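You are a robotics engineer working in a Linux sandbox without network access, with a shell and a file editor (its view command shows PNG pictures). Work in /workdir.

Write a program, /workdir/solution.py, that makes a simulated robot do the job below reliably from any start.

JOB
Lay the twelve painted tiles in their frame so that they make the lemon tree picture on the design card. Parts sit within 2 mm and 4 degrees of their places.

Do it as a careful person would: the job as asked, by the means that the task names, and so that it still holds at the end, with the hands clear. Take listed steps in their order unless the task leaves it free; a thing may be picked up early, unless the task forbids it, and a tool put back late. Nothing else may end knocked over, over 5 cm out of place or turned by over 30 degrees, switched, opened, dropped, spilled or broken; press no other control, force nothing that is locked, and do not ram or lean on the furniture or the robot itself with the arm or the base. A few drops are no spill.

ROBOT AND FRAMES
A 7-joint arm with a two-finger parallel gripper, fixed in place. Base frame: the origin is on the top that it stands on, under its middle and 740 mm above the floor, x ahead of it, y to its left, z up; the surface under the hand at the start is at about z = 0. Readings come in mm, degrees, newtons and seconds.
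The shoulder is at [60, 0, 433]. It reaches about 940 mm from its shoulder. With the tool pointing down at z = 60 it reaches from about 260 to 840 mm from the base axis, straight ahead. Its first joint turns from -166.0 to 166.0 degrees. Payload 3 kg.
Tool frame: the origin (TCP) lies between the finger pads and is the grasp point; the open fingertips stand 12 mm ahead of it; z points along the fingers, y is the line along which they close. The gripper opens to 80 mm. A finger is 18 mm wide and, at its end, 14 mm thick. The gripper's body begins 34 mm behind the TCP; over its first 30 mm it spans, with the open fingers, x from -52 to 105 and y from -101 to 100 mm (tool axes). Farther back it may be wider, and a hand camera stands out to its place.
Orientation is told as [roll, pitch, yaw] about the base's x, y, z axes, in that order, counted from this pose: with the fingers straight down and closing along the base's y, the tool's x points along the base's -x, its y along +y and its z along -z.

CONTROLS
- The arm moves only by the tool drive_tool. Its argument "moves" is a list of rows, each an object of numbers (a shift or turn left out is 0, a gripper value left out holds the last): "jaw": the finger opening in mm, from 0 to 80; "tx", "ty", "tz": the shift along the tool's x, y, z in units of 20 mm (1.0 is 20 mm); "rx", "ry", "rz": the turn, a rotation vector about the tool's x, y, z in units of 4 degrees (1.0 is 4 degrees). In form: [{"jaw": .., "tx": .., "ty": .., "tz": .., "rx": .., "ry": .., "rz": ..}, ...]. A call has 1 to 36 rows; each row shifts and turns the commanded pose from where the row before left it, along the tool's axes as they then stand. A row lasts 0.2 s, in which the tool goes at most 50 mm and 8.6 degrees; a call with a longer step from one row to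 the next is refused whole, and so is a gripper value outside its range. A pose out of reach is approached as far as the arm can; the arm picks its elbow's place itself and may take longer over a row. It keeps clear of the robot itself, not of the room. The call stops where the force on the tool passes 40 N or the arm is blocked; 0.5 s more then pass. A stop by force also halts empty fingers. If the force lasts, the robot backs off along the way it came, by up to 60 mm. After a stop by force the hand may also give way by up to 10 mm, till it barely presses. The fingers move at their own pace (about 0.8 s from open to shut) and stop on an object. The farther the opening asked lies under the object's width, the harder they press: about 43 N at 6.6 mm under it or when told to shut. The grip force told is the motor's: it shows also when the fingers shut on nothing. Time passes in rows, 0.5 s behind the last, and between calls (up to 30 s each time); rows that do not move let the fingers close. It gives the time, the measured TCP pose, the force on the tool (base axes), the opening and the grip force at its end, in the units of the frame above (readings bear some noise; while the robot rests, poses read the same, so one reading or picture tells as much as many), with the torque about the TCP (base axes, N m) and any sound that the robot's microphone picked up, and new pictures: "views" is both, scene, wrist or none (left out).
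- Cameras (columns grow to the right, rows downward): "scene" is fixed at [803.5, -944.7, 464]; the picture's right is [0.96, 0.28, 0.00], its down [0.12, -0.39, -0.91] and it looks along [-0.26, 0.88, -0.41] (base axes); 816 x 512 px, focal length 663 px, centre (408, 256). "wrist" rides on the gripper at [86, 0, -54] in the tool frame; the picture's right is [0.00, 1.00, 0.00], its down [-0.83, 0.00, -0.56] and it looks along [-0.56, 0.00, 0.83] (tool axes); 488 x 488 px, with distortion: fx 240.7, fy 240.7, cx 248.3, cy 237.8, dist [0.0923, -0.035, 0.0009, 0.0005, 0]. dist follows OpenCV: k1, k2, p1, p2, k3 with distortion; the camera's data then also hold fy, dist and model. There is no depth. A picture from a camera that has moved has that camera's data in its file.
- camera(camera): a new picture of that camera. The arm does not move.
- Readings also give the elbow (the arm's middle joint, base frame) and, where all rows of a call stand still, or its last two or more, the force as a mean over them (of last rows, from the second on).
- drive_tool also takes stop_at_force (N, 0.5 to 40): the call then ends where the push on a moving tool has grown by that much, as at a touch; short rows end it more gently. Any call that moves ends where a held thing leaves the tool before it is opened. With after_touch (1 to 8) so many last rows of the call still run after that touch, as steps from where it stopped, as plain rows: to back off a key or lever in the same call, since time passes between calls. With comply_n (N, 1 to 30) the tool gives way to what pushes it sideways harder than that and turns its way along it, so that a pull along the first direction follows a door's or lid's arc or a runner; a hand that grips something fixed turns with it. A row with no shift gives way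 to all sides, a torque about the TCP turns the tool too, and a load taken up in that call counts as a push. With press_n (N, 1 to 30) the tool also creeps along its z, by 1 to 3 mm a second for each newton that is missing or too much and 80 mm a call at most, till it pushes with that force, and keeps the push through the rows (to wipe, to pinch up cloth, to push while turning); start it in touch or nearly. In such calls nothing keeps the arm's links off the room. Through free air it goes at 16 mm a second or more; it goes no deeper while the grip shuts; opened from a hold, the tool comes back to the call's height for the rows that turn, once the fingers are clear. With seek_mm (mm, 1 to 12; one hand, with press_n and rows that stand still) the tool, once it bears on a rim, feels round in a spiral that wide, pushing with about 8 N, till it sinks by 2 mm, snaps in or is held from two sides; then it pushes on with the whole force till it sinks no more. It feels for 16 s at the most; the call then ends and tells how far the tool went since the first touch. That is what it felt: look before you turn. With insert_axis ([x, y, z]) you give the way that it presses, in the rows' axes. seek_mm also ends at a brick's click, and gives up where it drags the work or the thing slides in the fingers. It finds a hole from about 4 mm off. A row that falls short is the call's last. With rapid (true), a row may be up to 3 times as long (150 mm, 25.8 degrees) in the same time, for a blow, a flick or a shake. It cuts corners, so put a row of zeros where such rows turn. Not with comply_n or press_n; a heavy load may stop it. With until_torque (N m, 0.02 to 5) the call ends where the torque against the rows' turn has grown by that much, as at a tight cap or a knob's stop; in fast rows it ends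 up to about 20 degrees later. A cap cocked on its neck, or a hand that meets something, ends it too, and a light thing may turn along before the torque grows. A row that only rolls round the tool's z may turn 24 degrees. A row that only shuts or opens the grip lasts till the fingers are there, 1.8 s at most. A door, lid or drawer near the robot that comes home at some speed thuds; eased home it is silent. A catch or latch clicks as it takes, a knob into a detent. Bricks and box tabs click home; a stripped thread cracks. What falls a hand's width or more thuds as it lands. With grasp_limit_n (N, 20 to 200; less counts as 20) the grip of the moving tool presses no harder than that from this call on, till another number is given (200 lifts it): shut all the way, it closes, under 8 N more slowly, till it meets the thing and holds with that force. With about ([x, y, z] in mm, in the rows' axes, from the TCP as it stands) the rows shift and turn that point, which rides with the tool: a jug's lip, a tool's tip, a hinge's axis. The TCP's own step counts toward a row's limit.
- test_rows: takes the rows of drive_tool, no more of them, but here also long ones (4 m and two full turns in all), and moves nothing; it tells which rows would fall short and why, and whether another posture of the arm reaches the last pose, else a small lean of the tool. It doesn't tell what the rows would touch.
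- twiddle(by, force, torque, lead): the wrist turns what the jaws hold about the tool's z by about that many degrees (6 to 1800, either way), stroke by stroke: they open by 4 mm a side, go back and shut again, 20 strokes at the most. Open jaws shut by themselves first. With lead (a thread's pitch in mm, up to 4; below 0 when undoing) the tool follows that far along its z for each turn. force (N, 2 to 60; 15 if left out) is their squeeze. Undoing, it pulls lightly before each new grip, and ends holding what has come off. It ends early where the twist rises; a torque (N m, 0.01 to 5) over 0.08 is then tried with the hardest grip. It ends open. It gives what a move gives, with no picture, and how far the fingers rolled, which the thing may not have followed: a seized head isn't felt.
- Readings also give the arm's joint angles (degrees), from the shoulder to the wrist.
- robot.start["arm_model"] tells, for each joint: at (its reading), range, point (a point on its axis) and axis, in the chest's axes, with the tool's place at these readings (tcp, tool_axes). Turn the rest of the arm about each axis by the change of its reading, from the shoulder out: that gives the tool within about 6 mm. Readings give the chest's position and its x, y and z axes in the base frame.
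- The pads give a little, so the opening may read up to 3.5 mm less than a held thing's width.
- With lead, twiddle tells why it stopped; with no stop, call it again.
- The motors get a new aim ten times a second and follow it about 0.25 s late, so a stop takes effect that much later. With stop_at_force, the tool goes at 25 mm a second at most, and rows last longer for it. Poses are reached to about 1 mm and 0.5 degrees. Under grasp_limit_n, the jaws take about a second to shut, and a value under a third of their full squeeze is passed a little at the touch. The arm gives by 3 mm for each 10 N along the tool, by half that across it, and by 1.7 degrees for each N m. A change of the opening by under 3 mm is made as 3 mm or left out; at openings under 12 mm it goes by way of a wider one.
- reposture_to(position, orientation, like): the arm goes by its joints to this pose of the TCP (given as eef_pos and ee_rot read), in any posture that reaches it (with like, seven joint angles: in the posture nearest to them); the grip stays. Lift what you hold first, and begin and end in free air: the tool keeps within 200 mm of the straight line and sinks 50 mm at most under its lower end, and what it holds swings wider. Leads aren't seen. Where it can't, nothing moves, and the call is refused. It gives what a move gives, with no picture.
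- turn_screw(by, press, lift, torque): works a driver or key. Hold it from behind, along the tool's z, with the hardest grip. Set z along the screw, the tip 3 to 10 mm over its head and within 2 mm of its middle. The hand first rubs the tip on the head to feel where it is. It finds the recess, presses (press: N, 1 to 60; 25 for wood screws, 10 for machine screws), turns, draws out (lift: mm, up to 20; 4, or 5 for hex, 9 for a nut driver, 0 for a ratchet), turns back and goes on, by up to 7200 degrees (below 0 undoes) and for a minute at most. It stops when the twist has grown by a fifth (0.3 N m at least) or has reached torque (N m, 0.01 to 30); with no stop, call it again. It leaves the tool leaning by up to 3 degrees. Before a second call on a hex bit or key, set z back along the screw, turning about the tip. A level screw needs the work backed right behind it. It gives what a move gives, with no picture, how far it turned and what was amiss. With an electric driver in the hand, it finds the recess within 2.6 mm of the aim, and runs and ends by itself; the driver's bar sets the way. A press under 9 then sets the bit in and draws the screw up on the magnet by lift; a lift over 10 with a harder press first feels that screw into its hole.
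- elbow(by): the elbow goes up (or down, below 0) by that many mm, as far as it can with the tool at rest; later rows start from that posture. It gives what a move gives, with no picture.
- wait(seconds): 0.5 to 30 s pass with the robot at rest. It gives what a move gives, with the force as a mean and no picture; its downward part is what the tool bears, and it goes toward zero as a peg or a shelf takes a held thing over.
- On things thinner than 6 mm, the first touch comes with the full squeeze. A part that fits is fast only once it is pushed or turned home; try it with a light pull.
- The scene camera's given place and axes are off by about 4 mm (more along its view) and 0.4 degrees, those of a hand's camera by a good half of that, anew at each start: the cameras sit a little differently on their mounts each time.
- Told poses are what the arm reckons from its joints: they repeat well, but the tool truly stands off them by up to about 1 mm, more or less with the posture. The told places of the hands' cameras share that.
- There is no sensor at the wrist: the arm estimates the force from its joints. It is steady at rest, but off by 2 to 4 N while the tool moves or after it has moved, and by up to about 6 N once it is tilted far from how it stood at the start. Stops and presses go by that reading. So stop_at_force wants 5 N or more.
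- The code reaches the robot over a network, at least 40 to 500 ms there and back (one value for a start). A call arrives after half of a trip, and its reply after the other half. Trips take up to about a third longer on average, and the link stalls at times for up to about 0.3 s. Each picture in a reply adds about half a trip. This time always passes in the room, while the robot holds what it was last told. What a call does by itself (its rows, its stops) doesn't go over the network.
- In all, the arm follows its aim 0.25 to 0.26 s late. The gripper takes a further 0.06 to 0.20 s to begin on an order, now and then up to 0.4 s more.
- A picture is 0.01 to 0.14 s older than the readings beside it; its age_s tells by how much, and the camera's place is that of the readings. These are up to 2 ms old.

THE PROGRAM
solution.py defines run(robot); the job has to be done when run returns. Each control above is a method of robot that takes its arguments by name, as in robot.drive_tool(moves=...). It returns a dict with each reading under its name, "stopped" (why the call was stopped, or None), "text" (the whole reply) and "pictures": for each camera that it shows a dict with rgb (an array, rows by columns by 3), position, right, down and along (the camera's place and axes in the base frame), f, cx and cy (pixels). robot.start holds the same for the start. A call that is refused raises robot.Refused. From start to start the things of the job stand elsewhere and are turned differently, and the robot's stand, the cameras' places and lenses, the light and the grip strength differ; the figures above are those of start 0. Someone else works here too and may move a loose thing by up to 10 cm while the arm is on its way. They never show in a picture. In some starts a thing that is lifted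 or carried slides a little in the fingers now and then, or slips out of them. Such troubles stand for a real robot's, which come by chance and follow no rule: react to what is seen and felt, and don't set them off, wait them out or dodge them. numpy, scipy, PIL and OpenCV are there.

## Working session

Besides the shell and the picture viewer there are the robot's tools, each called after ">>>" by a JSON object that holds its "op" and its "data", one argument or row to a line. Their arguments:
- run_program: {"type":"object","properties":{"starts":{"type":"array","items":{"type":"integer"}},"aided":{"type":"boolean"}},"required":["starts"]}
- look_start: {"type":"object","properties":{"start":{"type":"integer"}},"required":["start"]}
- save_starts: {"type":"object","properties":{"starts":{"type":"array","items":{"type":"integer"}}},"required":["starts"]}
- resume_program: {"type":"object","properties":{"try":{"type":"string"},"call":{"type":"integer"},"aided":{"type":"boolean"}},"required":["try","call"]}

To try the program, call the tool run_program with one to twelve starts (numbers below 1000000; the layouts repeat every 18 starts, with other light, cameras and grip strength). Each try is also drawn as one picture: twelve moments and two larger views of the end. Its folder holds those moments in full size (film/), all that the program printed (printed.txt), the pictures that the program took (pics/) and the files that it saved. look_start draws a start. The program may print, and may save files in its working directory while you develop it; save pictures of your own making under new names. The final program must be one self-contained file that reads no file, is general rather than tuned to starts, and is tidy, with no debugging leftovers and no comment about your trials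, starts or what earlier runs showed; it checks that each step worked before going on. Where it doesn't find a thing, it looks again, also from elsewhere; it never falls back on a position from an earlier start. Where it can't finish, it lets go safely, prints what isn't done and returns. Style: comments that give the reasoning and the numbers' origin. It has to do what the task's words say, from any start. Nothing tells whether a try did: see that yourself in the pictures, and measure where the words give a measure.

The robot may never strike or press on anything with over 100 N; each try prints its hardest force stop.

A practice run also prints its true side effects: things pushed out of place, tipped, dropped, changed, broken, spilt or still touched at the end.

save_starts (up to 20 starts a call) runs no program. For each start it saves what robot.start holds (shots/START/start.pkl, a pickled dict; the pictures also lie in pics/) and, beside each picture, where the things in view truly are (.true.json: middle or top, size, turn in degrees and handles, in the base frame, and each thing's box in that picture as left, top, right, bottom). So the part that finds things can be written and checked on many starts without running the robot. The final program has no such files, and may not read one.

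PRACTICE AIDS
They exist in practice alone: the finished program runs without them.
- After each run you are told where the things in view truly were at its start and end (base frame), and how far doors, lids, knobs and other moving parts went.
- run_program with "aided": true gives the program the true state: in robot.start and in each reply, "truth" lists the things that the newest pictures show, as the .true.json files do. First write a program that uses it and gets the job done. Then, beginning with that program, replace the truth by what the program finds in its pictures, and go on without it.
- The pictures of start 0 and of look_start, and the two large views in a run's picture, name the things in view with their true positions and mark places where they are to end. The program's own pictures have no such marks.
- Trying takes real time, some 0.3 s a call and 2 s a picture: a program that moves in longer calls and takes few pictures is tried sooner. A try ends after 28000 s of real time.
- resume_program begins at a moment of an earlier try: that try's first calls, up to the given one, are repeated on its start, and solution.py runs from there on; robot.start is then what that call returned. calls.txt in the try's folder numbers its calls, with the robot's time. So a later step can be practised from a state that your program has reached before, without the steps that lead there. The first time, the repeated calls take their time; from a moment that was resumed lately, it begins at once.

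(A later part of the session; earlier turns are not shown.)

```bash
cd /workdir; cat src/c_arm.py src/d_plan.py
```

```text
# ---------------------------------------------------------------------------------------------
# Reach and room
# ---------------------------------------------------------------------------------------------

# From the arm's model: shoulder to elbow, elbow to wrist, and the wrist's place relative to the
# TCP. The forearm's joint axis lies 12 degrees off the line from the elbow to the wrist.
UPPER_ARM, FOREARM, FOREARM_KINK = 326.6, 392.8, 12.1
WRIST_BACK, WRIST_ASIDE = 207.0, 88.0


def unit(vectors):
    return vectors / np.linalg.norm(vectors, axis=-1, keepdims=True)


def arm_shape(poses):
    """Wrist, elbow and slack of the arm in its plain elbow-up posture, for many hand poses.

    The slack is how far (mm or degrees) the tightest limit is away, below 0 out of reach.
    """
    frames = axes(poses)
    back = frames[:, :, 2]
    span = poses[:, :3] - SHOULDER
    outward = unit(span - (span * back).sum(1, keepdims=True) * back)
    wrist = poses[:, :3] + WRIST_BACK * back - WRIST_ASIDE * outward
    stretch = np.linalg.norm(wrist - SHOULDER, axis=1)
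    line = unit(wrist - SHOULDER)
    above = unit(UP - line[:, 2:] * line)
    part = np.clip((stretch ** 2 + UPPER_ARM ** 2 - FOREARM ** 2) / (2 * stretch), -UPPER_ARM, UPPER_ARM)
    elbow = SHOULDER + part[:, None] * line + np.sqrt(UPPER_ARM ** 2 - part ** 2)[:, None] * above
    forearm = wrist - elbow
    joint6 = np.degrees(np.arctan2((forearm * outward).sum(1), -(forearm * back).sum(1))) - FOREARM_KINK
    joint7 = np.degrees(np.arctan2((outward * frames[:, :, 1]).sum(1), (outward * frames[:, :, 0]).sum(1)))
    nominal = bearing(poses) - poses[:, 5]      # yaw counts whole turns, as joint 7 does
    joint7 = nominal + wrap(joint7 - nominal)
    # The joints' ranges, less a reserve: the arm bends its elbow sideways as it sees fit.
    slack = np.min([708.0 - stretch, stretch - 222.0, joint6 + 26.0, joint7 + 198.0, 108.0 - joint7,
                    155.0 - np.abs(bearing(poses))], 0)
    return wrist, elbow, slack


def unwound(poses):
    """The same poses, with that number of whole turns in their yaw which joint 7 can follow."""
    poses = np.array(poses, float)
    middle = bearing(poses) + 45.0
    poses[..., 5] = middle + wrap(poses[..., 5] - middle)
    return poses


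def shell(low, high, spacing):
    """Points all over the surface of a box."""
    lines = [np.linspace(a, b, int(np.ceil((b - a) / spacing)) + 1) for a, b in zip(low, high)]
    points = np.array(list(itertools.product(*lines)))
    return points[np.any(np.isclose(points, low) | np.isclose(points, high), 1)]


# The hand behind the fingers, from the robot's description and from side views of it.
HAND = np.concatenate([
    shell((-24, -101, 34), (24, 101, 62), 24),          # body, which widens towards the wrist
    shell((-32, -104, 62), (32, 104, 100), 32),
    shell((-38, -110, 100), (38, 110, 142), 42),        # grip buttons and cable
    shell((30, -18, 40), (52, 18, 82), 22),             # box on the side away from the camera
    shell((-116, -15, 62), (-78, 15, 90), 30),          # camera
    shell((-105, -15, 47), (-84, 15, 62), 30),
    shell((-78, -6, 74), (-32, 6, 100), 26),            # its bracket
])
TILE_POINTS = shell((-TILE / 2, -TILE / 2, -TILE_THICK), (TILE / 2, TILE / 2, 0.0), 13.5)


def hand_points(jaw, held=None):
    """Points all over the hand, and over the tile that it holds at the pose held."""
    half = jaw / 2
    finger = np.r_[shell((-9, half, -TIP), (9, half + 14, 10), 11), shell((-11, half, 22), (11, half + 27, 34), 27)]
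    return np.concatenate([HAND, finger, finger * (1, -1, 1)] + ([] if held is None else [to_base(held, TILE_POINTS)]))


class Solid:
    """A convex obstacle: the points with normals . p <= limits in the axes of its pose."""

    def __init__(self, pose, low, high, cuts=()):
        normals = np.r_[np.eye(3), -np.eye(3), np.reshape([normal for normal, _ in cuts], (-1, 3))]
        self.normals = normals @ axes(pose).T
        self.limits = np.r_[high, np.negative(low), [limit for _, limit in cuts]] + self.normals @ pose[:3]
        self.corners = to_base(pose, corners(low, high))
        self.low, self.high = self.corners.min(0), self.corners.max(0)

    def distance(self, points):
        """Never more than the true distance of the points, and below 0 inside."""
        return (points @ self.normals.T - self.limits).max(-1)


def card_solid(card):
    # Seen from the side, card and prop make a wedge. The picture's middle lies 72 mm behind its
    # front edge. 8 mm all round allow for the error of the card's pose.
    facing = (0.0, -np.sin(np.radians(CARD_LEAN)), np.cos(np.radians(CARD_LEAN)))
    return Solid(level(*card[:3], card[5]), (-CARD_WIDTH / 2 - 8, -80.0, -card[2] - 50),
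                 (CARD_WIDTH / 2 + 8, CARD_DEPTH - 60.0, CARD_HEIGHT + 8 - card[2]), [(facing, 8.0)])


def tile_solid(tile):
    half = TILE / 2 + 2.0
    return Solid(tile, (-half, -half, -50.0), (half, half, 0.7))


def frame_solid(frame):
    x, y = np.divide(FRAME, 2) + 2.0
    return Solid(level(*frame[:2], 0.0, frame[5]), (-x, -y, -50.0), (x, y, RIM_Z))


# The robot's own stand, triangulated from the scene camera, with 4 mm added: a plate that juts
# out over the table, the drum under it, and the arm's foot on it.
ORIGIN = np.zeros(6)
PLATE = Solid(ORIGIN, (-204.0, -133.0, 66.0), (144.0, 224.0, 106.0))
STAND = [PLATE,
         Solid(ORIGIN, (-125, -125, -50), (125, 125, 70), [(heading(a), 125.0) for a in range(45, 360, 90)]),
         Solid(level(*SHOULDER, 0.0), (-150, -80, -340), (72, 80, 60),
               [(heading(a), 76.0) for a in (-60, -30, 30, 60)])]


def room(points, solids):
    """The least distance of a set of points, or of each of many sets, from the solids."""
    least = np.full(points.shape[:-2], 100.0)
    low, high = points.min(-2), points.max(-2)
    for solid in solids:
        near = np.all((low < solid.high + 40.0) & (high > solid.low - 40.0), -1)
        least[near] = np.minimum(least[near], solid.distance(points[near]).min(-1))
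    return least


def clearance(poses, points, solids):
    """For each hand pose, the least distance of the hand's points and the arm from the solids."""
    frames = axes(poses)
    hand = poses[:, None, :3] + points @ frames.transpose(0, 2, 1)
    least = np.minimum(room(hand, solids), hand[..., 2].min(1))     # the table is at z = 0
    # Balls along the last links and the forearm, whose shell bulges to one side near the wrist.
    wrist, elbow, _ = arm_shape(poses)
    balls = np.stack([poses[:, :3] + back * frames[:, :, 2] for back in (145.0, 190.0, 235.0)]
                     + [wrist + share * (elbow - wrist) for share in (0.0, 0.2, 0.4, 0.6, 0.8)], 1)
    for solid in solids:
        # The arm keeps its links clear of the stand by itself; elsewhere allow for its elbow swing.
        radii = [48, 52, 52, 52, 52, 52, 52, 52] if solid in STAND else [48, 55, 55, 85, 105, 105, 90, 90]
        least = np.minimum(least, (solid.distance(balls) - radii).min(1))
    return least


def possible(poses, points, solids, reserve=0.5):
    """Which of the hand poses are within reach and clear of the solids, both with a reserve."""
    poses = unwound(poses)
    good = arm_shape(poses)[2] >= reserve
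    if good.any():
        good[good] = clearance(poses[good], points, solids) >= reserve
    return good


def between(start, goal, stride, swing):
    """Poses from just after start to goal, at most stride mm and swing degrees apart."""
    # The lean is blended in the base's axes, so that it does not swing round with the yaw.
    a, b = (np.r_[pose[:3], (Rotation.from_matrix(axes(pose)) * spin(-pose[5] * UP)).as_rotvec(degrees=True), pose[5]]
            for pose in (start, goal))
    turn = np.linalg.norm(b[3:] - a[3:])
    count = max(1, int(np.ceil(max(np.linalg.norm(b[:3] - a[:3]) / stride, turn / swing))))
    blend = a + np.linspace(0.0, 1.0, count + 1)[1:, None] * (b - a)
    return leaning(blend[:, :3], blend[:, 3:6], blend[:, 6])


def effort(start, goal):
    """A move's length, with a degree of turn counted as the 2 mm that it moves the hand's ends."""
    return float(np.hypot(np.linalg.norm(goal[:3] - start[:3]), 2.0 * np.linalg.norm(goal[3:] - start[3:])))


def find_route(start, goal, points, solids):
    """Waypoints from start to goal that keep within reach and off the solids, or None.

    A route is straight, or else it first draws away and last comes in without turning.
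    """
    ends = np.array([start, goal])
    end_room, end_slack = clearance(ends, points, solids), arm_shape(ends)[2]
    checked = {}

    def passable(a, b, wanted):
        key = (a.tobytes(), b.tobytes())
        if key not in checked:
            poses = between(a, b, 15.0, 6.0)
            # Near an end that is tight in itself, ask only that the way gets no tighter.
            away = np.array([[effort(pose, end) for end in ends] for pose in poses])
            slack = arm_shape(poses)[2] - np.minimum(0.0, (end_slack - 3.0 + 0.05 * away).min(1))
            checked[key] = slack.min() >= 0 and (clearance(poses, points, solids),
                                                 (end_room - 1.0 + 0.1 * away).min(1))
        return checked[key] and np.all(checked[key][0] >= np.minimum(wanted, checked[key][1]))

    def stops(pose):
        aside = [np.zeros(3)] + [far * heading(a) for far in (70.0, 170.0) for a in range(0, 360, 45)]
        heights = {max(pose[2], z) for z in (0.0, min(max(start[2], goal[2]), 150.0), CARD_HEIGHT + 75.0)}
        return [shifted(pose, step + UP * (z - pose[2])) for z in sorted(heights) for step in aside]

    def cost(route):
        # Height counts double: what slips from the fingers should not fall far.
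        return sum(effort(a, b) + abs(a[2] - b[2]) for a, b in zip([start] + route, route))

    routes = sorted(([a, b, goal] for a in stops(start) for b in stops(goal)), key=lambda r: round(cost(r)))
    for wanted in (14.0, 3.0):
        for a, b, _ in [[start, goal, goal]] + routes:
            if passable(start, a, wanted) and passable(b, goal, wanted) and passable(a, b, wanted):
                return [b for a, b in zip([start, a, b], [a, b, goal]) if effort(a, b) > 0] or [goal]
    return None


# ---------------------------------------------------------------------------------------------
# The robot
# ---------------------------------------------------------------------------------------------

class Arm:
    """Moves by absolute poses, on a robot that takes only steps from its commanded pose."""

    def __init__(self, robot):
        self.robot = robot
        self.pose = np.zeros(6)
        self.take(robot.start)
        self.pose[5] += 360.0 * np.round((bearing(self.pose) - self.joints[6] - self.pose[5]) / 360.0)
        self.aim = self.pose.copy()
        self.mount = relative(self.pose, told_place(robot.start["pictures"]["wrist"]))

    def take(self, reply):
        roll, pitch, yaw = reply["ee_rot"]
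        self.pose = np.array([*reply["eef_pos"], roll, pitch, self.pose[5] + wrap(yaw - self.pose[5])])
        self.joints = reply["joint angles"]
        self.jaw = reply["gripper_width"]

    def rows(self, poses):
        rows = []
        for a, b in zip([self.aim, *poses], poses):
            tool = axes(a) @ TOOL_AXES
            shift = tool.T @ (b[:3] - a[:3]) / 20.0
            turn = Rotation.from_matrix(tool.T @ axes(b) @ TOOL_AXES).as_rotvec(degrees=True) / 4.0
            rows.append(dict(zip(("tx", "ty", "tz", "rx", "ry", "rz"), map(float, (*shift, *turn)))))
        return rows

    def drive(self, poses, jaw=None, **options):
        """Go through the poses, one row each. Tells whether the hand got to the last one."""
        for first in range(0, len(poses), 36):
            part = poses[first:first + 36]
            rows = self.rows(part)
            if jaw is not None:
                rows[0]["jaw"] = float(jaw)
            reply = self.robot.drive_tool(moves=rows, **options)
            self.pose = part[-1]    # so that the yaw is read with the right number of whole turns
            self.take(reply)
            error = self.pose - part[-1]
            if reply["stopped"] or np.abs(error).max() > 4.0:
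                self.aim = self.pose.copy()
                return False
            # The hand lands about 0.3 mm from the commanded pose, at random, so a reading tells
            # only part of where that is. After a long move, the reading is the better guess.
            self.aim = part[-1] + error * (0.35 if effort(self.aim, part[-1]) < 60.0 else 0.7)
        return True

    def move(self, waypoints, stride=40.0, jaw=None, **options):
        """Go along straight pieces, each with a gentle start and end."""
        poses = []
        for a, b in zip([self.aim, *waypoints], waypoints):
            piece = between(a, b, stride, 7.5 * min(1.0, stride / 30.0 + 0.2))
            if len(piece) > 2:
                first, last = piece[0] - a, piece[-1] - piece[-2]
                piece = np.r_[[a + 0.35 * first], piece[:-1], [b - 0.35 * last], [b]]
            poses.extend(piece)
        return self.drive(poses, jaw, **options)

    def feel(self, goal, expected=0.0, stride=2.0):
        """Go slowly down to goal and stop at a touch. Tells whether there was one.

        The force reading drifts by nearly as much as a touch takes. So a stop more than
        expected mm over the goal counts only if the hand stops there again.
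        """
        for _ in range(2):
            if self.drive(between(self.aim, goal, stride, 2.0), stop_at_force=6.0):
                return False
            if self.pose[2] < goal[2] + expected:
                break
        return True

    def wipe(self, shift):
        """Press straight down on what the hand touches, draw it along by shift and rise again."""
        # The force reading is off by up to 6 N, and the first rows stand still while it builds up.
        poses = [self.aim] * 4 + list(between(self.aim, shifted(self.aim, shift), 8.0, 1.0))
        self.drive(poses, press_n=9.0, insert_axis=list(map(float, -UP @ axes(self.aim) @ TOOL_AXES)))
        self.move([raised(self.aim, HOVER + 5.0)], 15.0)
        self.aim = self.pose.copy()     # pressing has taken the commanded pose some mm further down

    def unwind(self):
        """Take the plain posture, elbow up and forearm unturned, with the hand where it is."""
        turn = bearing(self.pose)
        like = [turn, self.joints[1], 0.0, self.joints[3], 0.0, 45.0, turn - self.pose[5]]
        try:
            self.take(self.robot.reposture_to(position=self.pose[:3].tolist(), like=list(map(float, like)),
                                              orientation=wrap(self.pose[3:]).tolist()))
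        except self.robot.Refused:  # nothing has moved, and the arm can go on as it is
            return
        self.aim = self.pose.copy()

    def set_jaw(self, opening):
        self.take(self.robot.drive_tool(moves=[{"jaw": float(opening)}]))

    def can_follow(self, waypoints):
        """Whether the robot itself finds the way within its reach and clear of its own body."""
        poses = np.concatenate([between(a, b, 400.0, 25.0) for a, b in zip([self.aim, *waypoints], waypoints)])
        return len(poses) > 36 or "fall short" not in self.robot.test_rows(moves=self.rows(poses))["text"]

    def look(self):
        # The picture comes with readings of the hand at rest. The camera is placed by those: its
        # own told place stands about 1 mm off them, by an amount that changes with the posture.
        reply = self.robot.drive_tool(moves=[{"tz": 0.0}], views="wrist")
        self.take(reply)
        return View(reply["pictures"]["wrist"], self.pose, self.mount, self.jaw)

    def look_over(self):
        return View(self.robot.camera(camera="scene")["pictures"]["scene"])


# ---------------------------------------------------------------------------------------------
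# Planning
# ---------------------------------------------------------------------------------------------

OPEN_JAW = 64.0     # 5 mm of room to each side of a tile
HOVER = 45.0        # a held tile's height over the table: 20 mm over the tiles in the frame
SAFE_Z = 29.0       # nothing flat is as high as this; under it the hand feels its way

# The hand's poses for turning a tile over, in the axes that the tile has at first. The hand can lean
# by 45 degrees before its body or its camera nears the table. So it grips one end leaning, spins
# half round and stands the tile on the other end. Then it tips it over with the shut fingers.
TURNOVER = np.array([[25.0, 0.0, 3.8, 0.0, 45.0, 0.0], [0.0, 0.0, 39.3, 0.0, -45.0, 180.0],
                     [-42.0, 0.0, 38.0, 0.0, 0.0, 180.0], [5.0, 0.0, 38.0, 0.0, 0.0, 180.0]])


def outward_lean(points, angle):
    """The lean that points the fingers away from the arm's foot by angle, at these points.

    The hand never leans sideways. Near the straight wrist, that would flip the forearm over.
    """
    return np.asarray(angle, float)[..., None] * heading(bearing(points) - 90.0)


def viewpoints(target, distance, direction):
    """Hand poses that show the target from about that distance and direction, with their flaws."""
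    # The middle of what the fingers leave of the picture is 12 degrees off the camera's axis.
    sight = spin((0.0, 12.0 - CAMERA_LEAN, 0.0)).apply(-UP)
    lean, yaw, farther = np.transpose(list(itertools.product(range(-40, 41, 10), range(0, 360, 15), (1.0, 1.25))))
    places = np.tile(target, (len(yaw), 1))
    for _ in range(3):      # the lean's direction depends on the place, and the place on the lean
        frames = axes(leaning(places, outward_lean(places, lean), yaw))
        places = target - frames @ CAMERA - distance * farther[:, None] * (frames @ sight)
    off = np.degrees(np.arccos(np.clip(frames @ sight @ direction, -1.0, 1.0)))
    return unwound(pose_of(places, frames)), 0.3 * off ** 2 + 600.0 * (farther - 1.0) + 15.0 * np.abs(lean)


def shows_face(hand, tile):
    """Whether the hand's camera sees a tile's face within 60 degrees of square on."""
    return unit(to_base(hand, CAMERA) - tile[:3]) @ axes(tile)[:, 2] > 0.5


def setting_down(spot, held):
    """The upright hand's pose at which a tile, held at any slant, touches the table at spot."""
    hand = level(0.0, 0.0, 0.0, spot[5] - held[5])
    hull = tile_hull(compose(hand, held))
    return unwound(shifted(hand, (*(spot[:2] - hull[:, :2].mean(0)), -hull[:, 2].min())))


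class Table:
    """What is known of the things on the table, and what the hand can do among them."""

    def __init__(self):
        self.card = None
        self.faces = None
        self.frame = None
        self.loose = {}     # the pose of each tile that has been seen and is not in its place
        self.laid = set()
        self.ground = []    # points at which something stood, so that there is table

    def seat(self, cell):
        return seat_pose(self.frame, cell)

    def laid_faces(self):
        return {cell: self.faces[cell] for cell in self.laid}

    def note_tile(self, cell, tile):
        """Note a tile as flat on the table, as laid, or as lying anyhow.

        With an edge on another tile, it is 6 mm higher than on the table and leans by 13 degrees.
        With an edge on a rib, it leans by 6 degrees; with two, it is 6 mm higher than in its pocket.
        """
        if tile[2] < TILE_THICK + 3.2 and slope(tile) < 8.0:
            tile = level(*tile[:2], TILE_THICK, tile[5])
        off = None if self.frame is None else relative(self.seat(cell), tile)
        self.forget(cell)
        if off is not None and off[2] > -6.0 and max(*np.abs(off[:2]), off[2], slope(off), abs(wrap(off[5]))) < 3.2:
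            self.laid.add(cell)
        else:
            self.loose[cell] = tile

    def forget(self, cell):
        self.laid.discard(cell)
        self.loose.pop(cell, None)

    def missing(self):
        return [cell for cell in CELLS if cell not in self.laid and cell not in self.loose]

    def astray(self):
        """The tiles that have fallen onto something, so that they lie higher or aslant."""
        return [cell for cell, tile in self.loose.items() if tile[2] != TILE_THICK or self.on_frame(tile)]

    def tall_solids(self):
        if self.card is None:   # it may be anywhere
            return STAND + [Solid(ORIGIN, (-2000, -2000, -50), (2000, 2000, CARD_HEIGHT + 8))]
        return STAND + [card_solid(self.card)]

    def solids(self, but=None, frame=True):
        flat = [tile_solid(tile) for cell, tile in self.loose.items() if cell != but]
        if frame and self.frame is not None:
            flat += [frame_solid(self.frame)] + [tile_solid(self.seat(cell)) for cell in self.laid]
        return self.tall_solids() + flat

    def on_frame(self, tile):
        flat = level(*tile[:2], TILE_THICK, tile[5])
        return self.frame is not None and room(to_base(flat, TILE_POINTS), [frame_solid(self.frame)]) < -1.0

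    def grips(self, cell):
        """Poses of the hand, in the tile's axes, with which the tile can be let into its pocket.

        The joints are too narrow for a finger. So the tips end 9 mm over the tile's underside,
        which is 2 mm down in the pocket when they meet a neighbour. Without one, they end 4 mm over
        it, which does the same when they meet the rim.
        """
        for quarter in range(4):
            beside = any(abs(np.linalg.norm(gap) - PITCH) < 1.0 and abs(gap @ heading(90 * quarter)) < 1.0
                         for gap in (cell_middle(other) - cell_middle(cell) for other in self.laid))
            yield level(0.0, 0.0, TIP + (9.0 if beside else 4.0) - TILE_THICK, 90.0 * quarter)

    def holds(self, cell):
        """Poses of the upright hand, in the tile's axes, that merely get hold of it, the firmest first.

        The pads also hold a tile that lies aslant, once they reach under the top of its lower side.
        """
        tile = self.loose[cell]
        ways = itertools.product((7.0, 5.0, 3.0), (0.0, 10.0, -10.0, 18.0, -18.0), (0.0, 90.0, 180.0, 270.0))
        for depth, along, turn in sorted(ways, key=lambda way: 0.12 * abs(way[1]) - way[0]):
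            across = compose(tile, level(*along * heading(turn), turn))
            top = across[2] - abs(axes(across)[2, 1]) * TILE / 2
            middle = to_base(across, -UP * TILE_THICK / 2)
            yield relative(tile, level(*middle[:2], top - depth + TIP, across[5]))

    def can_come_down(self, cell, hand, reserve=0.5):
        """Whether the open hand can come straight down to a pose round this tile."""
        poses = [raised(hand, up) for up in (0.0, HOVER / 2, HOVER)]
        return possible(poses, hand_points(OPEN_JAW), self.solids(cell), reserve).all()

    def hover(self, cell, grip):
        """The hand's pose for measuring just before it lays a tile, or None if it cannot lay it.

        The hand stands off to the side, so that its camera sees the pocket past the tile.
        """
        place = compose(self.seat(cell), raised(grip, 4.0))
        points, solids = hand_points(OPEN_JAW, inverse(grip)), self.solids(cell, frame=False)
        for aside in (50.0, 25.0):
            hover = compose(place, level(aside, 0.0, HOVER - FLOOR_Z - 4.0, 0.0))
            if possible([place, raised(place, 20.0), hover], points, solids).all():
                return unwound(hover)
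        return None

    def ways_to_lay(self, cell, tile, reserve=0.5):
        return [grip for grip in self.grips(cell)
                if self.can_come_down(cell, compose(tile, grip), reserve) and self.hover(cell, grip) is not None]

    def turnover(self, tile):
        """The hand's poses for turning a tile over, or None. It can lean that far only outwards."""
        off = wrap(tile[5] - bearing(tile), 90.0)
        poses = unwound([compose(level(*tile[:3], bearing(tile) + off), pose) for pose in TURNOVER])
        return poses if abs(off) < 25.0 and all(self.can_come_down(FACE_DOWN, pose) for pose in poses) else None

    def suits(self, cell, spot):
        """Whether a tile could be dealt with at this spot, even if it ended some mm off."""
        return self.turnover(spot) is not None if cell == FACE_DOWN else bool(self.ways_to_lay(cell, spot, 6.0))

    def free_spots(self, cell, near):
        """Poses round near, the nearest first, at which a tile would lie free on the table."""
        ground = cv2.convexHull(np.array(self.ground, np.float32))
        solids = self.solids(cell)
        for far, angle in [(0, 0), *itertools.product((25, 50, 80, 115, 155, 200, 250, 310), range(0, 360, 15))]:
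            spot = shifted(level(*near[:2], TILE_THICK, near[5]), far * heading(angle))
            if cv2.pointPolygonTest(ground, tuple(spot[:2]), False) > 0 \
                    and room(to_base(spot, TILE_POINTS), solids) > 8.0:
                yield spot

    def touches(self, cell, tile, shift):
        """Poses in which the shut fingers bear on a tile's face and can draw it along by shift.

        They bear 13 mm ahead of its middle, so that it trails and does not turn. Leaning the
        hand gains reach, both outwards and towards the stand.
        """
        contact = to_base(tile, 13.0 * unit(shift) @ axes(tile) * (1, 1, 0))
        points, solids = hand_points(0.0), self.solids(cell)
        yaws = bearing(contact) + np.array([0.0, 90.0, -90.0, 180.0, 45.0, -45.0, 135.0])
        for lean in (0, 15, -15, 25, -25, 35, -35, -45):
            poses = leaning(np.zeros((len(yaws), 3)), outward_lean(contact + shift / 2, lean), yaws)
            # It is the lowest edge or corner of the fingertips that bears on the tile.
            poses[:, :3] = contact - np.einsum("nij,nj->ni", axes(poses),
                                               np.sign(axes(poses)[:, 2].round(2)) * (-9.0, -14.0, -TIP))
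            for stop in (0 * UP, shift, shift / 3, shift * 2 / 3, HOVER * UP, shift + HOVER * UP):
                if len(poses):
                    poses = poses[possible(shifted(poses, stop), points, solids)]
            # Joint 7 must not have to pass its end on the way.
            yield from (pose for pose in unwound(poses) if arm_shape(shifted(pose, shift)[None])[2][0] > 0)

    def slides(self, cell, tile, stages=1):
        """Ways to draw a tile over the table to where it can be taken: (hand pose, shift).

        With two stages, these are the first halves of ways round a corner.
        """
        solids = self.solids(cell)
        wanted = min(3.0, room(to_base(tile, TILE_POINTS), solids) - 0.3)
        spots = [spot for spot in self.free_spots(cell, tile) if apart(tile, spot) > 1.0]
        for spot in spots if stages == 1 else spots[::-3]:
            way = np.array([to_base(pose, TILE_POINTS) for pose in between(tile, spot, 8.0, 90.0)])
            if room(way, solids).min() < wanted:
                continue
            if self.suits(cell, spot) if stages == 1 else next(self.slides(cell, spot), None):
                shift = (spot[:3] - tile[:3]) * (1, 1, 0)
                yield from ((touch, shift) for touch in self.touches(cell, tile, shift))

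    def stopovers(self, cell):
        """Ways to set a tile down at a spot that suits it: (hold, spot)."""
        tile = self.loose[cell]
        holds = [hold for hold in self.holds(cell) if self.can_come_down(cell, compose(tile, hold))]
        holds = sorted(holds, key=lambda hold: not shows_face(raised(compose(tile, hold), HOVER), tile))[:6]
        for spot in self.free_spots(cell, tile) if holds else ():
            for turn in (0, 45, -45, 90, -90, 135, -135, 180):
                spot = level(*spot[:3], tile[5] + turn)
                if self.suits(cell, spot):
                    yield from ((hold, spot) for hold in holds
                                if self.can_come_down(cell, setting_down(spot, inverse(hold)), 3.0))
```

```bash
cd /workdir; sed -n 1,300p src/e_job.py
```

```text
# ---------------------------------------------------------------------------------------------
# The job
# ---------------------------------------------------------------------------------------------

PATIENCE = 8        # how often one way of handling one tile is tried


class Trouble(Exception):
    """A step did not go as planned, so what is known of the table may be out of date."""


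def named(cell):
    return "a tile that lies on its face" if cell == FACE_DOWN else f"tile {cell + 1}"


class Job:
    def __init__(self, robot):
        self.arm = Arm(robot)
        self.table = Table()
        self.scene = View(robot.start["pictures"]["scene"])
        self.card_in_scene = None
        self.calibrated = False
        self.held = None        # (cell, the tile's pose in the hand's axes)
        self.attempts = collections.Counter()

    # Moving and looking

    def go(self, goal, jaw=None, then=()):
        """Bring the hand to goal round the obstacles, if it can then go on through the poses then.

        If it cannot, nothing moves and the answer is False.
        """
        goal = unwound(goal)
        points = hand_points(max(self.arm.jaw, jaw or 0.0), self.held and self.held[1])
        route = find_route(self.arm.aim, goal, points, self.table.solids(self.held and self.held[0]))
        if route is None or not self.arm.can_follow(route + [unwound(pose) for pose in then]):
            return False
        if not self.arm.move(route, 30.0 if self.held else 45.0, jaw):
            raise Trouble("a move was stopped")
        return True

    def seen_past(self, view, but=None):
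        """The view without what the fingers, the stand's plate, the card, held and fallen tiles hide."""
        table = self.table
        hulls = [PLATE.corners] + [tile_hull(table.loose[cell]) for cell in table.astray() if cell != but]
        if view.hand is not None:
            hulls += finger_hulls(view.hand, view.jaw)
            hulls += [tile_hull(compose(view.hand, self.held[1]))] if self.held else []
        return view.without(hulls + ([] if table.card is None else [card_hull(table.card)]))

    def look_at(self, target, distance, direction=-UP, yaw=None):
        """A picture of the target from the best place within reach, or None if there is none."""
        poses, flaws = viewpoints(target[:3], distance, direction)
        good = possible(poses, hand_points(80.0), self.table.solids(), 15.0)
        costs = flaws + [0.3 * effort(self.arm.aim, pose) if yaw is None else 4.0 * abs(pose[5] - yaw)
                         for pose in poses]
        cameras = poses[:, :3] + axes(poses) @ CAMERA
        sight_lines = np.linspace(cameras, target[:3], 12, axis=1)[:, :-2]
        good &= room(sight_lines, STAND if self.table.card is None else self.table.tall_solids()) > 5.0
        if any(self.go(pose, 80.0) for pose in poses[good][np.argsort(costs[good])][:12]):
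            return self.arm.look()
        return None

    def straighten(self):
        """Set the arm straight if it has wound itself up.

        It shares each turn of the hand between joints 5 and 7, so joint 5 swings by up to
        70 degrees. With time, that joint creeps further, and joint 3 takes the elbow sideways.
        Reposturing takes no heed of the room, so it is done over the card's height.
        """
        arm = self.arm
        creep = arm.joints[4] - 0.43 * (bearing(arm.pose) - arm.pose[5] + 45.0)
        if abs(creep) < 45.0 and abs(arm.joints[2]) < 35.0:
            return
        home = level(*(SHOULDER + 450.0 * heading(bearing(arm.pose)))[:2], CARD_HEIGHT + 110.0, arm.pose[5])
        if self.go(home):
            arm.unwind()
            self.go(level(*home[:3], bearing(home) + 45.0))
            arm.unwind()

    # Finding the things

    def read_card(self):
        """Find the card and read the twelve faces off it from close by."""
        table = self.table
        table.card = self.card_in_scene = find_card(self.scene)
        if table.card is None:
            self.search_card()
        for distance, down in ((300.0, 1.4), (350.0, 1.4), (420.0, 0.8)):
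            view = self.look_at(table.card, distance, unit(heading(table.card[5] + 90.0) - down * UP))
            view = view and view.without(finger_hulls(view.hand, view.jaw))
            card = view and find_card(view)
            if card is not None:
                card, share = fit_card(view, card, (30, 30, 30, 3, 3, 10))
                faces, seen = read_design(view, card)
                table.card = card_pose(*card[:2], card[5])
                if share > 0.6 and seen > 0.98:
                    table.faces = faces
                    return
        self.scene = self.arm.look_over()
        raise Trouble("the card could not be read")

    def search_card(self):
        """Look round from above the card's height, with both cameras."""
        if self.arm.pose[2] < CARD_HEIGHT + 75.0:
            self.arm.move([raised(self.arm.aim, CARD_HEIGHT + 75.0 - self.arm.pose[2])], 10.0, stop_at_force=8.0)
        for turn, yaw in itertools.product((0, 50, -50, 100, -100), (0, 90, 180, -90)):
            if self.go(level(*(SHOULDER + 420.0 * heading(turn))[:2], CARD_HEIGHT + 110.0, turn + yaw), 80.0):
                self.scene = self.arm.look_over()
                self.card_in_scene = find_card(self.scene)
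                self.table.card = find_card(self.arm.look()) if self.card_in_scene is None else self.card_in_scene
                if self.table.card is not None:
                    return
        raise Trouble("no card was found")

    def watch_card(self):
        """The card is the one tall thing in the arm's way, so follow it if someone has moved it."""
        self.scene = self.arm.look_over()
        before = self.card_in_scene
        if before is not None and fit_card(self.scene, before, (1, 1, 1, 0, 0, 0.3))[1] > 0.4:
            return
        now = find_card(self.scene)
        if now is not None and (before is None or apart(now, before) > 20.0):
            if before is not None:
                self.table.card = self.table.card + (now - before) * (1, 1, 0, 0, 0, 1)
            self.card_in_scene = now

    def find_frame(self, view):
        """Measure the frame where it was, or else wherever the picture shows it."""
        table = self.table
        frame = None if table.frame is None else measure_frame(view, table.frame, table.laid_faces())
        if frame is None:
            guess, score = spot_frame(view, view.middle_on_table(), 900.0, table.laid)
            if score > 0.2:
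                frame = measure_frame(view, self.upright(guess), table.laid_faces())
        if frame is not None:
            table.frame = frame
        return frame is not None

    def upright(self, frame):
        """The frame has no top or bottom. The picture is laid with its top on the card's side."""
        before = self.table.card if self.table.frame is None else self.table.frame
        return level(*frame[:3], before[5] + wrap(frame[5] - before[5], 180.0))

    def calibrate(self):
        """Find the error of the hand camera's told place, from the frame seen in three turns."""
        table = self.table
        views, frames = [], []
        for yaw in sorted(bearing(table.frame) + np.array([-50.0, 45.0, 140.0]), key=lambda y: abs(y - self.arm.pose[5])):
            view = self.look_at(table.frame, 210.0, yaw=yaw)
            view = view and self.seen_past(view)
            if view is None or not self.find_frame(view):
                raise Trouble("the frame was not where it had been")
            views.append(view)
            frames.append(table.frame)
        edges = [lattice_edges(view, frame, CELLS, 1.2) for view, frame in zip(views, frames)]

        def misses(x):
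            for view in views:
                view.place(compose(view.hand, x[6:]))
            return np.concatenate([edge.misses(x[:6]) for edge in edges])

        # The mount is said to be off by about 2 mm and 0.25 degrees. The edges are sharp to a
        # fraction of a pixel, but all edges of a view share the arm's error, hence their low weight.
        x = fit(lambda x: misses(x) / 3.0, np.r_[level(*table.frame[:2], RIB_Z, table.frame[5]), self.arm.mount],
                (10, 10, 0, 0, 0, 5, 3, 3, 3, 0.2, 0.2, 0.2), rounds=15, step=0.05)
        if np.percentile(np.abs(misses(x)), 80) > 1.5:
            raise Trouble("the views of the frame disagree")
        table.frame, self.arm.mount, self.calibrated = x[:6], x[6:], True

    def locate(self, view, cell, near):
        """Measure a tile at the pose near, or within a hand's width of it, and note it."""
        table = self.table
        view = self.seen_past(view, cell)

        def guesses():
            yield near
            for height in (TILE_THICK, SEATED_Z + 6.0):
                yield from spot_tiles(view, table.faces, [cell], near, 280.0, height)[cell]

        if cell == FACE_DOWN:
            tile = find_back(view, near, 280.0)
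        else:
            tile = measure_tile(view, table.faces[cell], guesses(), ANYHOW, FOUND)
            tile = measure_tile(view, table.faces[cell], [near], ANYHOW) if tile is None else tile
        if tile is not None:
            table.note_tile(cell, tile)
        return tile

    def inspect(self, cell, rough):
        """Look closely at a tile that may not be lying flat.

        From straight above it shows at any slant; squarely from one side, it is measured best.
        """
        table, arm = self.table, self.arm
        table.forget(cell)
        rough = level(*rough[:2], SEATED_Z, rough[5])
        view = self.look_at(rough, 190.0)
        tile = rough if view is None else self.locate(view, cell, rough)
        if tile is None or cell in table.loose and cell not in table.astray():
            return
        poses = unwound([level(*tile[:2], SEATED_Z + 55.0, tile[5] + turn) for turn in (0, 90, 180, 270)])
        poses = poses[possible(poses, hand_points(80.0), table.solids(), 5.0)]
        if any(shows_face(pose, tile) and self.go(pose, 80.0)
               for pose in sorted(poses, key=lambda pose: effort(arm.aim, pose))):
            view = arm.look()
            self.find_frame(self.seen_past(view))
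            self.locate(view, cell, tile)

    def search_tiles(self, view):
        """Look for the missing tiles in a picture from high up."""
        table = self.table
        clear, missing = self.seen_past(view), table.missing()
        spots = spot_tiles(clear, table.faces, missing, view.middle_on_table(), 900.0) if missing else {}
        for cell, guesses in spots.items():
            tile = measure_tile(clear, table.faces[cell], guesses, FLAT, FOUND)
            if tile is None:
                tile = measure_tile(clear, table.faces[cell], guesses[:2], ANYHOW, FOUND)
            if tile is not None:
                others = [tile_solid(other) for other in table.loose.values()]
                table.loose[cell] = tile
                if cell in table.astray() or room(to_base(tile, TILE_POINTS), others) < -4.0:
                    self.inspect(cell, tile)
                else:
                    table.ground += list(tile_hull(tile)[:, :2])
        if table.missing() and FACE_DOWN not in table.loose:
            back = find_back(clear, level(*view.middle_on_table(), 0.0), 900.0)
            if back is not None:
                self.inspect(FACE_DOWN, back)

    def check_tiles(self, view):
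        """See whether the known tiles that a picture from high up shows are still there."""
        table = self.table
        for cell, tile in [(cell, table.seat(cell)) for cell in table.laid] + list(table.loose.items()):
            clear = self.seen_past(view, cell)
            if cell != FACE_DOWN and in_sight(clear, tile) and view.coarseness(tile) < 2.4:
                now = measure_tile(clear, table.faces[cell], [tile], FLAT)
                if now is None or apart(now, tile) > 4.0:
                    if table.on_frame(tile):
                        self.inspect(cell, tile)
                    else:
                        table.forget(cell)

    def take_stock(self, target):
        """Look the table over from high up, first at target, till frame and tiles are found."""
        table = self.table
        places = grid(1800.0, 1800.0, 30.0) + SHOULDER * (1, 1, 0)
        reach = np.linalg.norm(places[..., :2] - SHOULDER[:2], axis=-1)
        unseen = (reach > 100.0) & (reach < 900.0)
        frame_seen, hints = False, None
        table.forget(FACE_DOWN)     # it is looked for afresh
        for _ in range(14):
            self.straighten()
            view = self.look_at(level(*target[:2], 0.0, 0.0), 380.0)
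            unseen &= np.linalg.norm(places - (*target[:2], 0.0), axis=-1) > 70.0
            if view is not None:
                frame_seen = self.find_frame(self.seen_past(view)) or frame_seen
                # A missing tile may be lying on a known one, so it is looked for first.
                self.search_tiles(view)
                missing = table.missing()
                self.check_tiles(view)
                if table.missing() != missing:
                    self.search_tiles(view)
                view = self.seen_past(view)
                # Only a place with a whole tile's room of picture round it counts as seen.
                clear = cv2.erode(view.sample(places)[1].astype(np.uint8), np.ones((3, 3), np.uint8)) > 0
                unseen &= ~(clear & (np.linalg.norm(places - view.origin, axis=-1) < 520.0))
            if frame_seen and len(table.missing()) <= (FACE_DOWN in table.loose):
                break
            # Next comes the unseen place that is nearest to the frame or that the scene camera hints at.
            hints = self.scene_hints() if hints is None else hints
            middle = target if table.frame is None else table.frame
            promise = np.exp(-np.sum((places - middle[:3]) ** 2, -1) / 300.0 ** 2)
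            for cell in table.missing() + ["frame"] * (not frame_seen):
                for rank, hint in enumerate(hints.get(cell, ())):
                    promise += 30.0 / 3 ** rank * np.exp(-np.sum((places - hint[:3]) ** 2, -1) / 40.0 ** 2)
            promise = blur(promise * unseen, 4.0) * unseen
            if promise.max() < 0.01:
                break
            target = places[np.unravel_index(promise.argmax(), promise.shape)]
        if not frame_seen:
            raise Trouble("the frame was not found")
        table.ground += list(frame_solid(table.frame).corners[:, :2]) + [table.card[:2]]

    def scene_hints(self):
        """Where the scene camera seems to show the frame and the missing tiles."""
        self.scene = self.arm.look_over()
        view = self.seen_past(self.scene)
        frame = spot_frame(view, SHOULDER + (300.0, 0.0, 0.0), 1800.0, self.table.laid)[0]
        missing = self.table.missing()
        return {"frame": [frame], **(spot_tiles(view, self.table.faces, missing, frame, 1200.0) if missing else {})}

    # Handling the tiles

    def take(self, cell, grip):
        """From over a tile: look at it once more and grip it. False if the plan no longer fits."""
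        arm, table = self.arm, self.table
        before = table.loose[cell]
        if shows_face(arm.pose, before) and self.locate(arm.look(), cell, before) is None:
            raise Trouble(f"{named(cell)} is not where it was")
```

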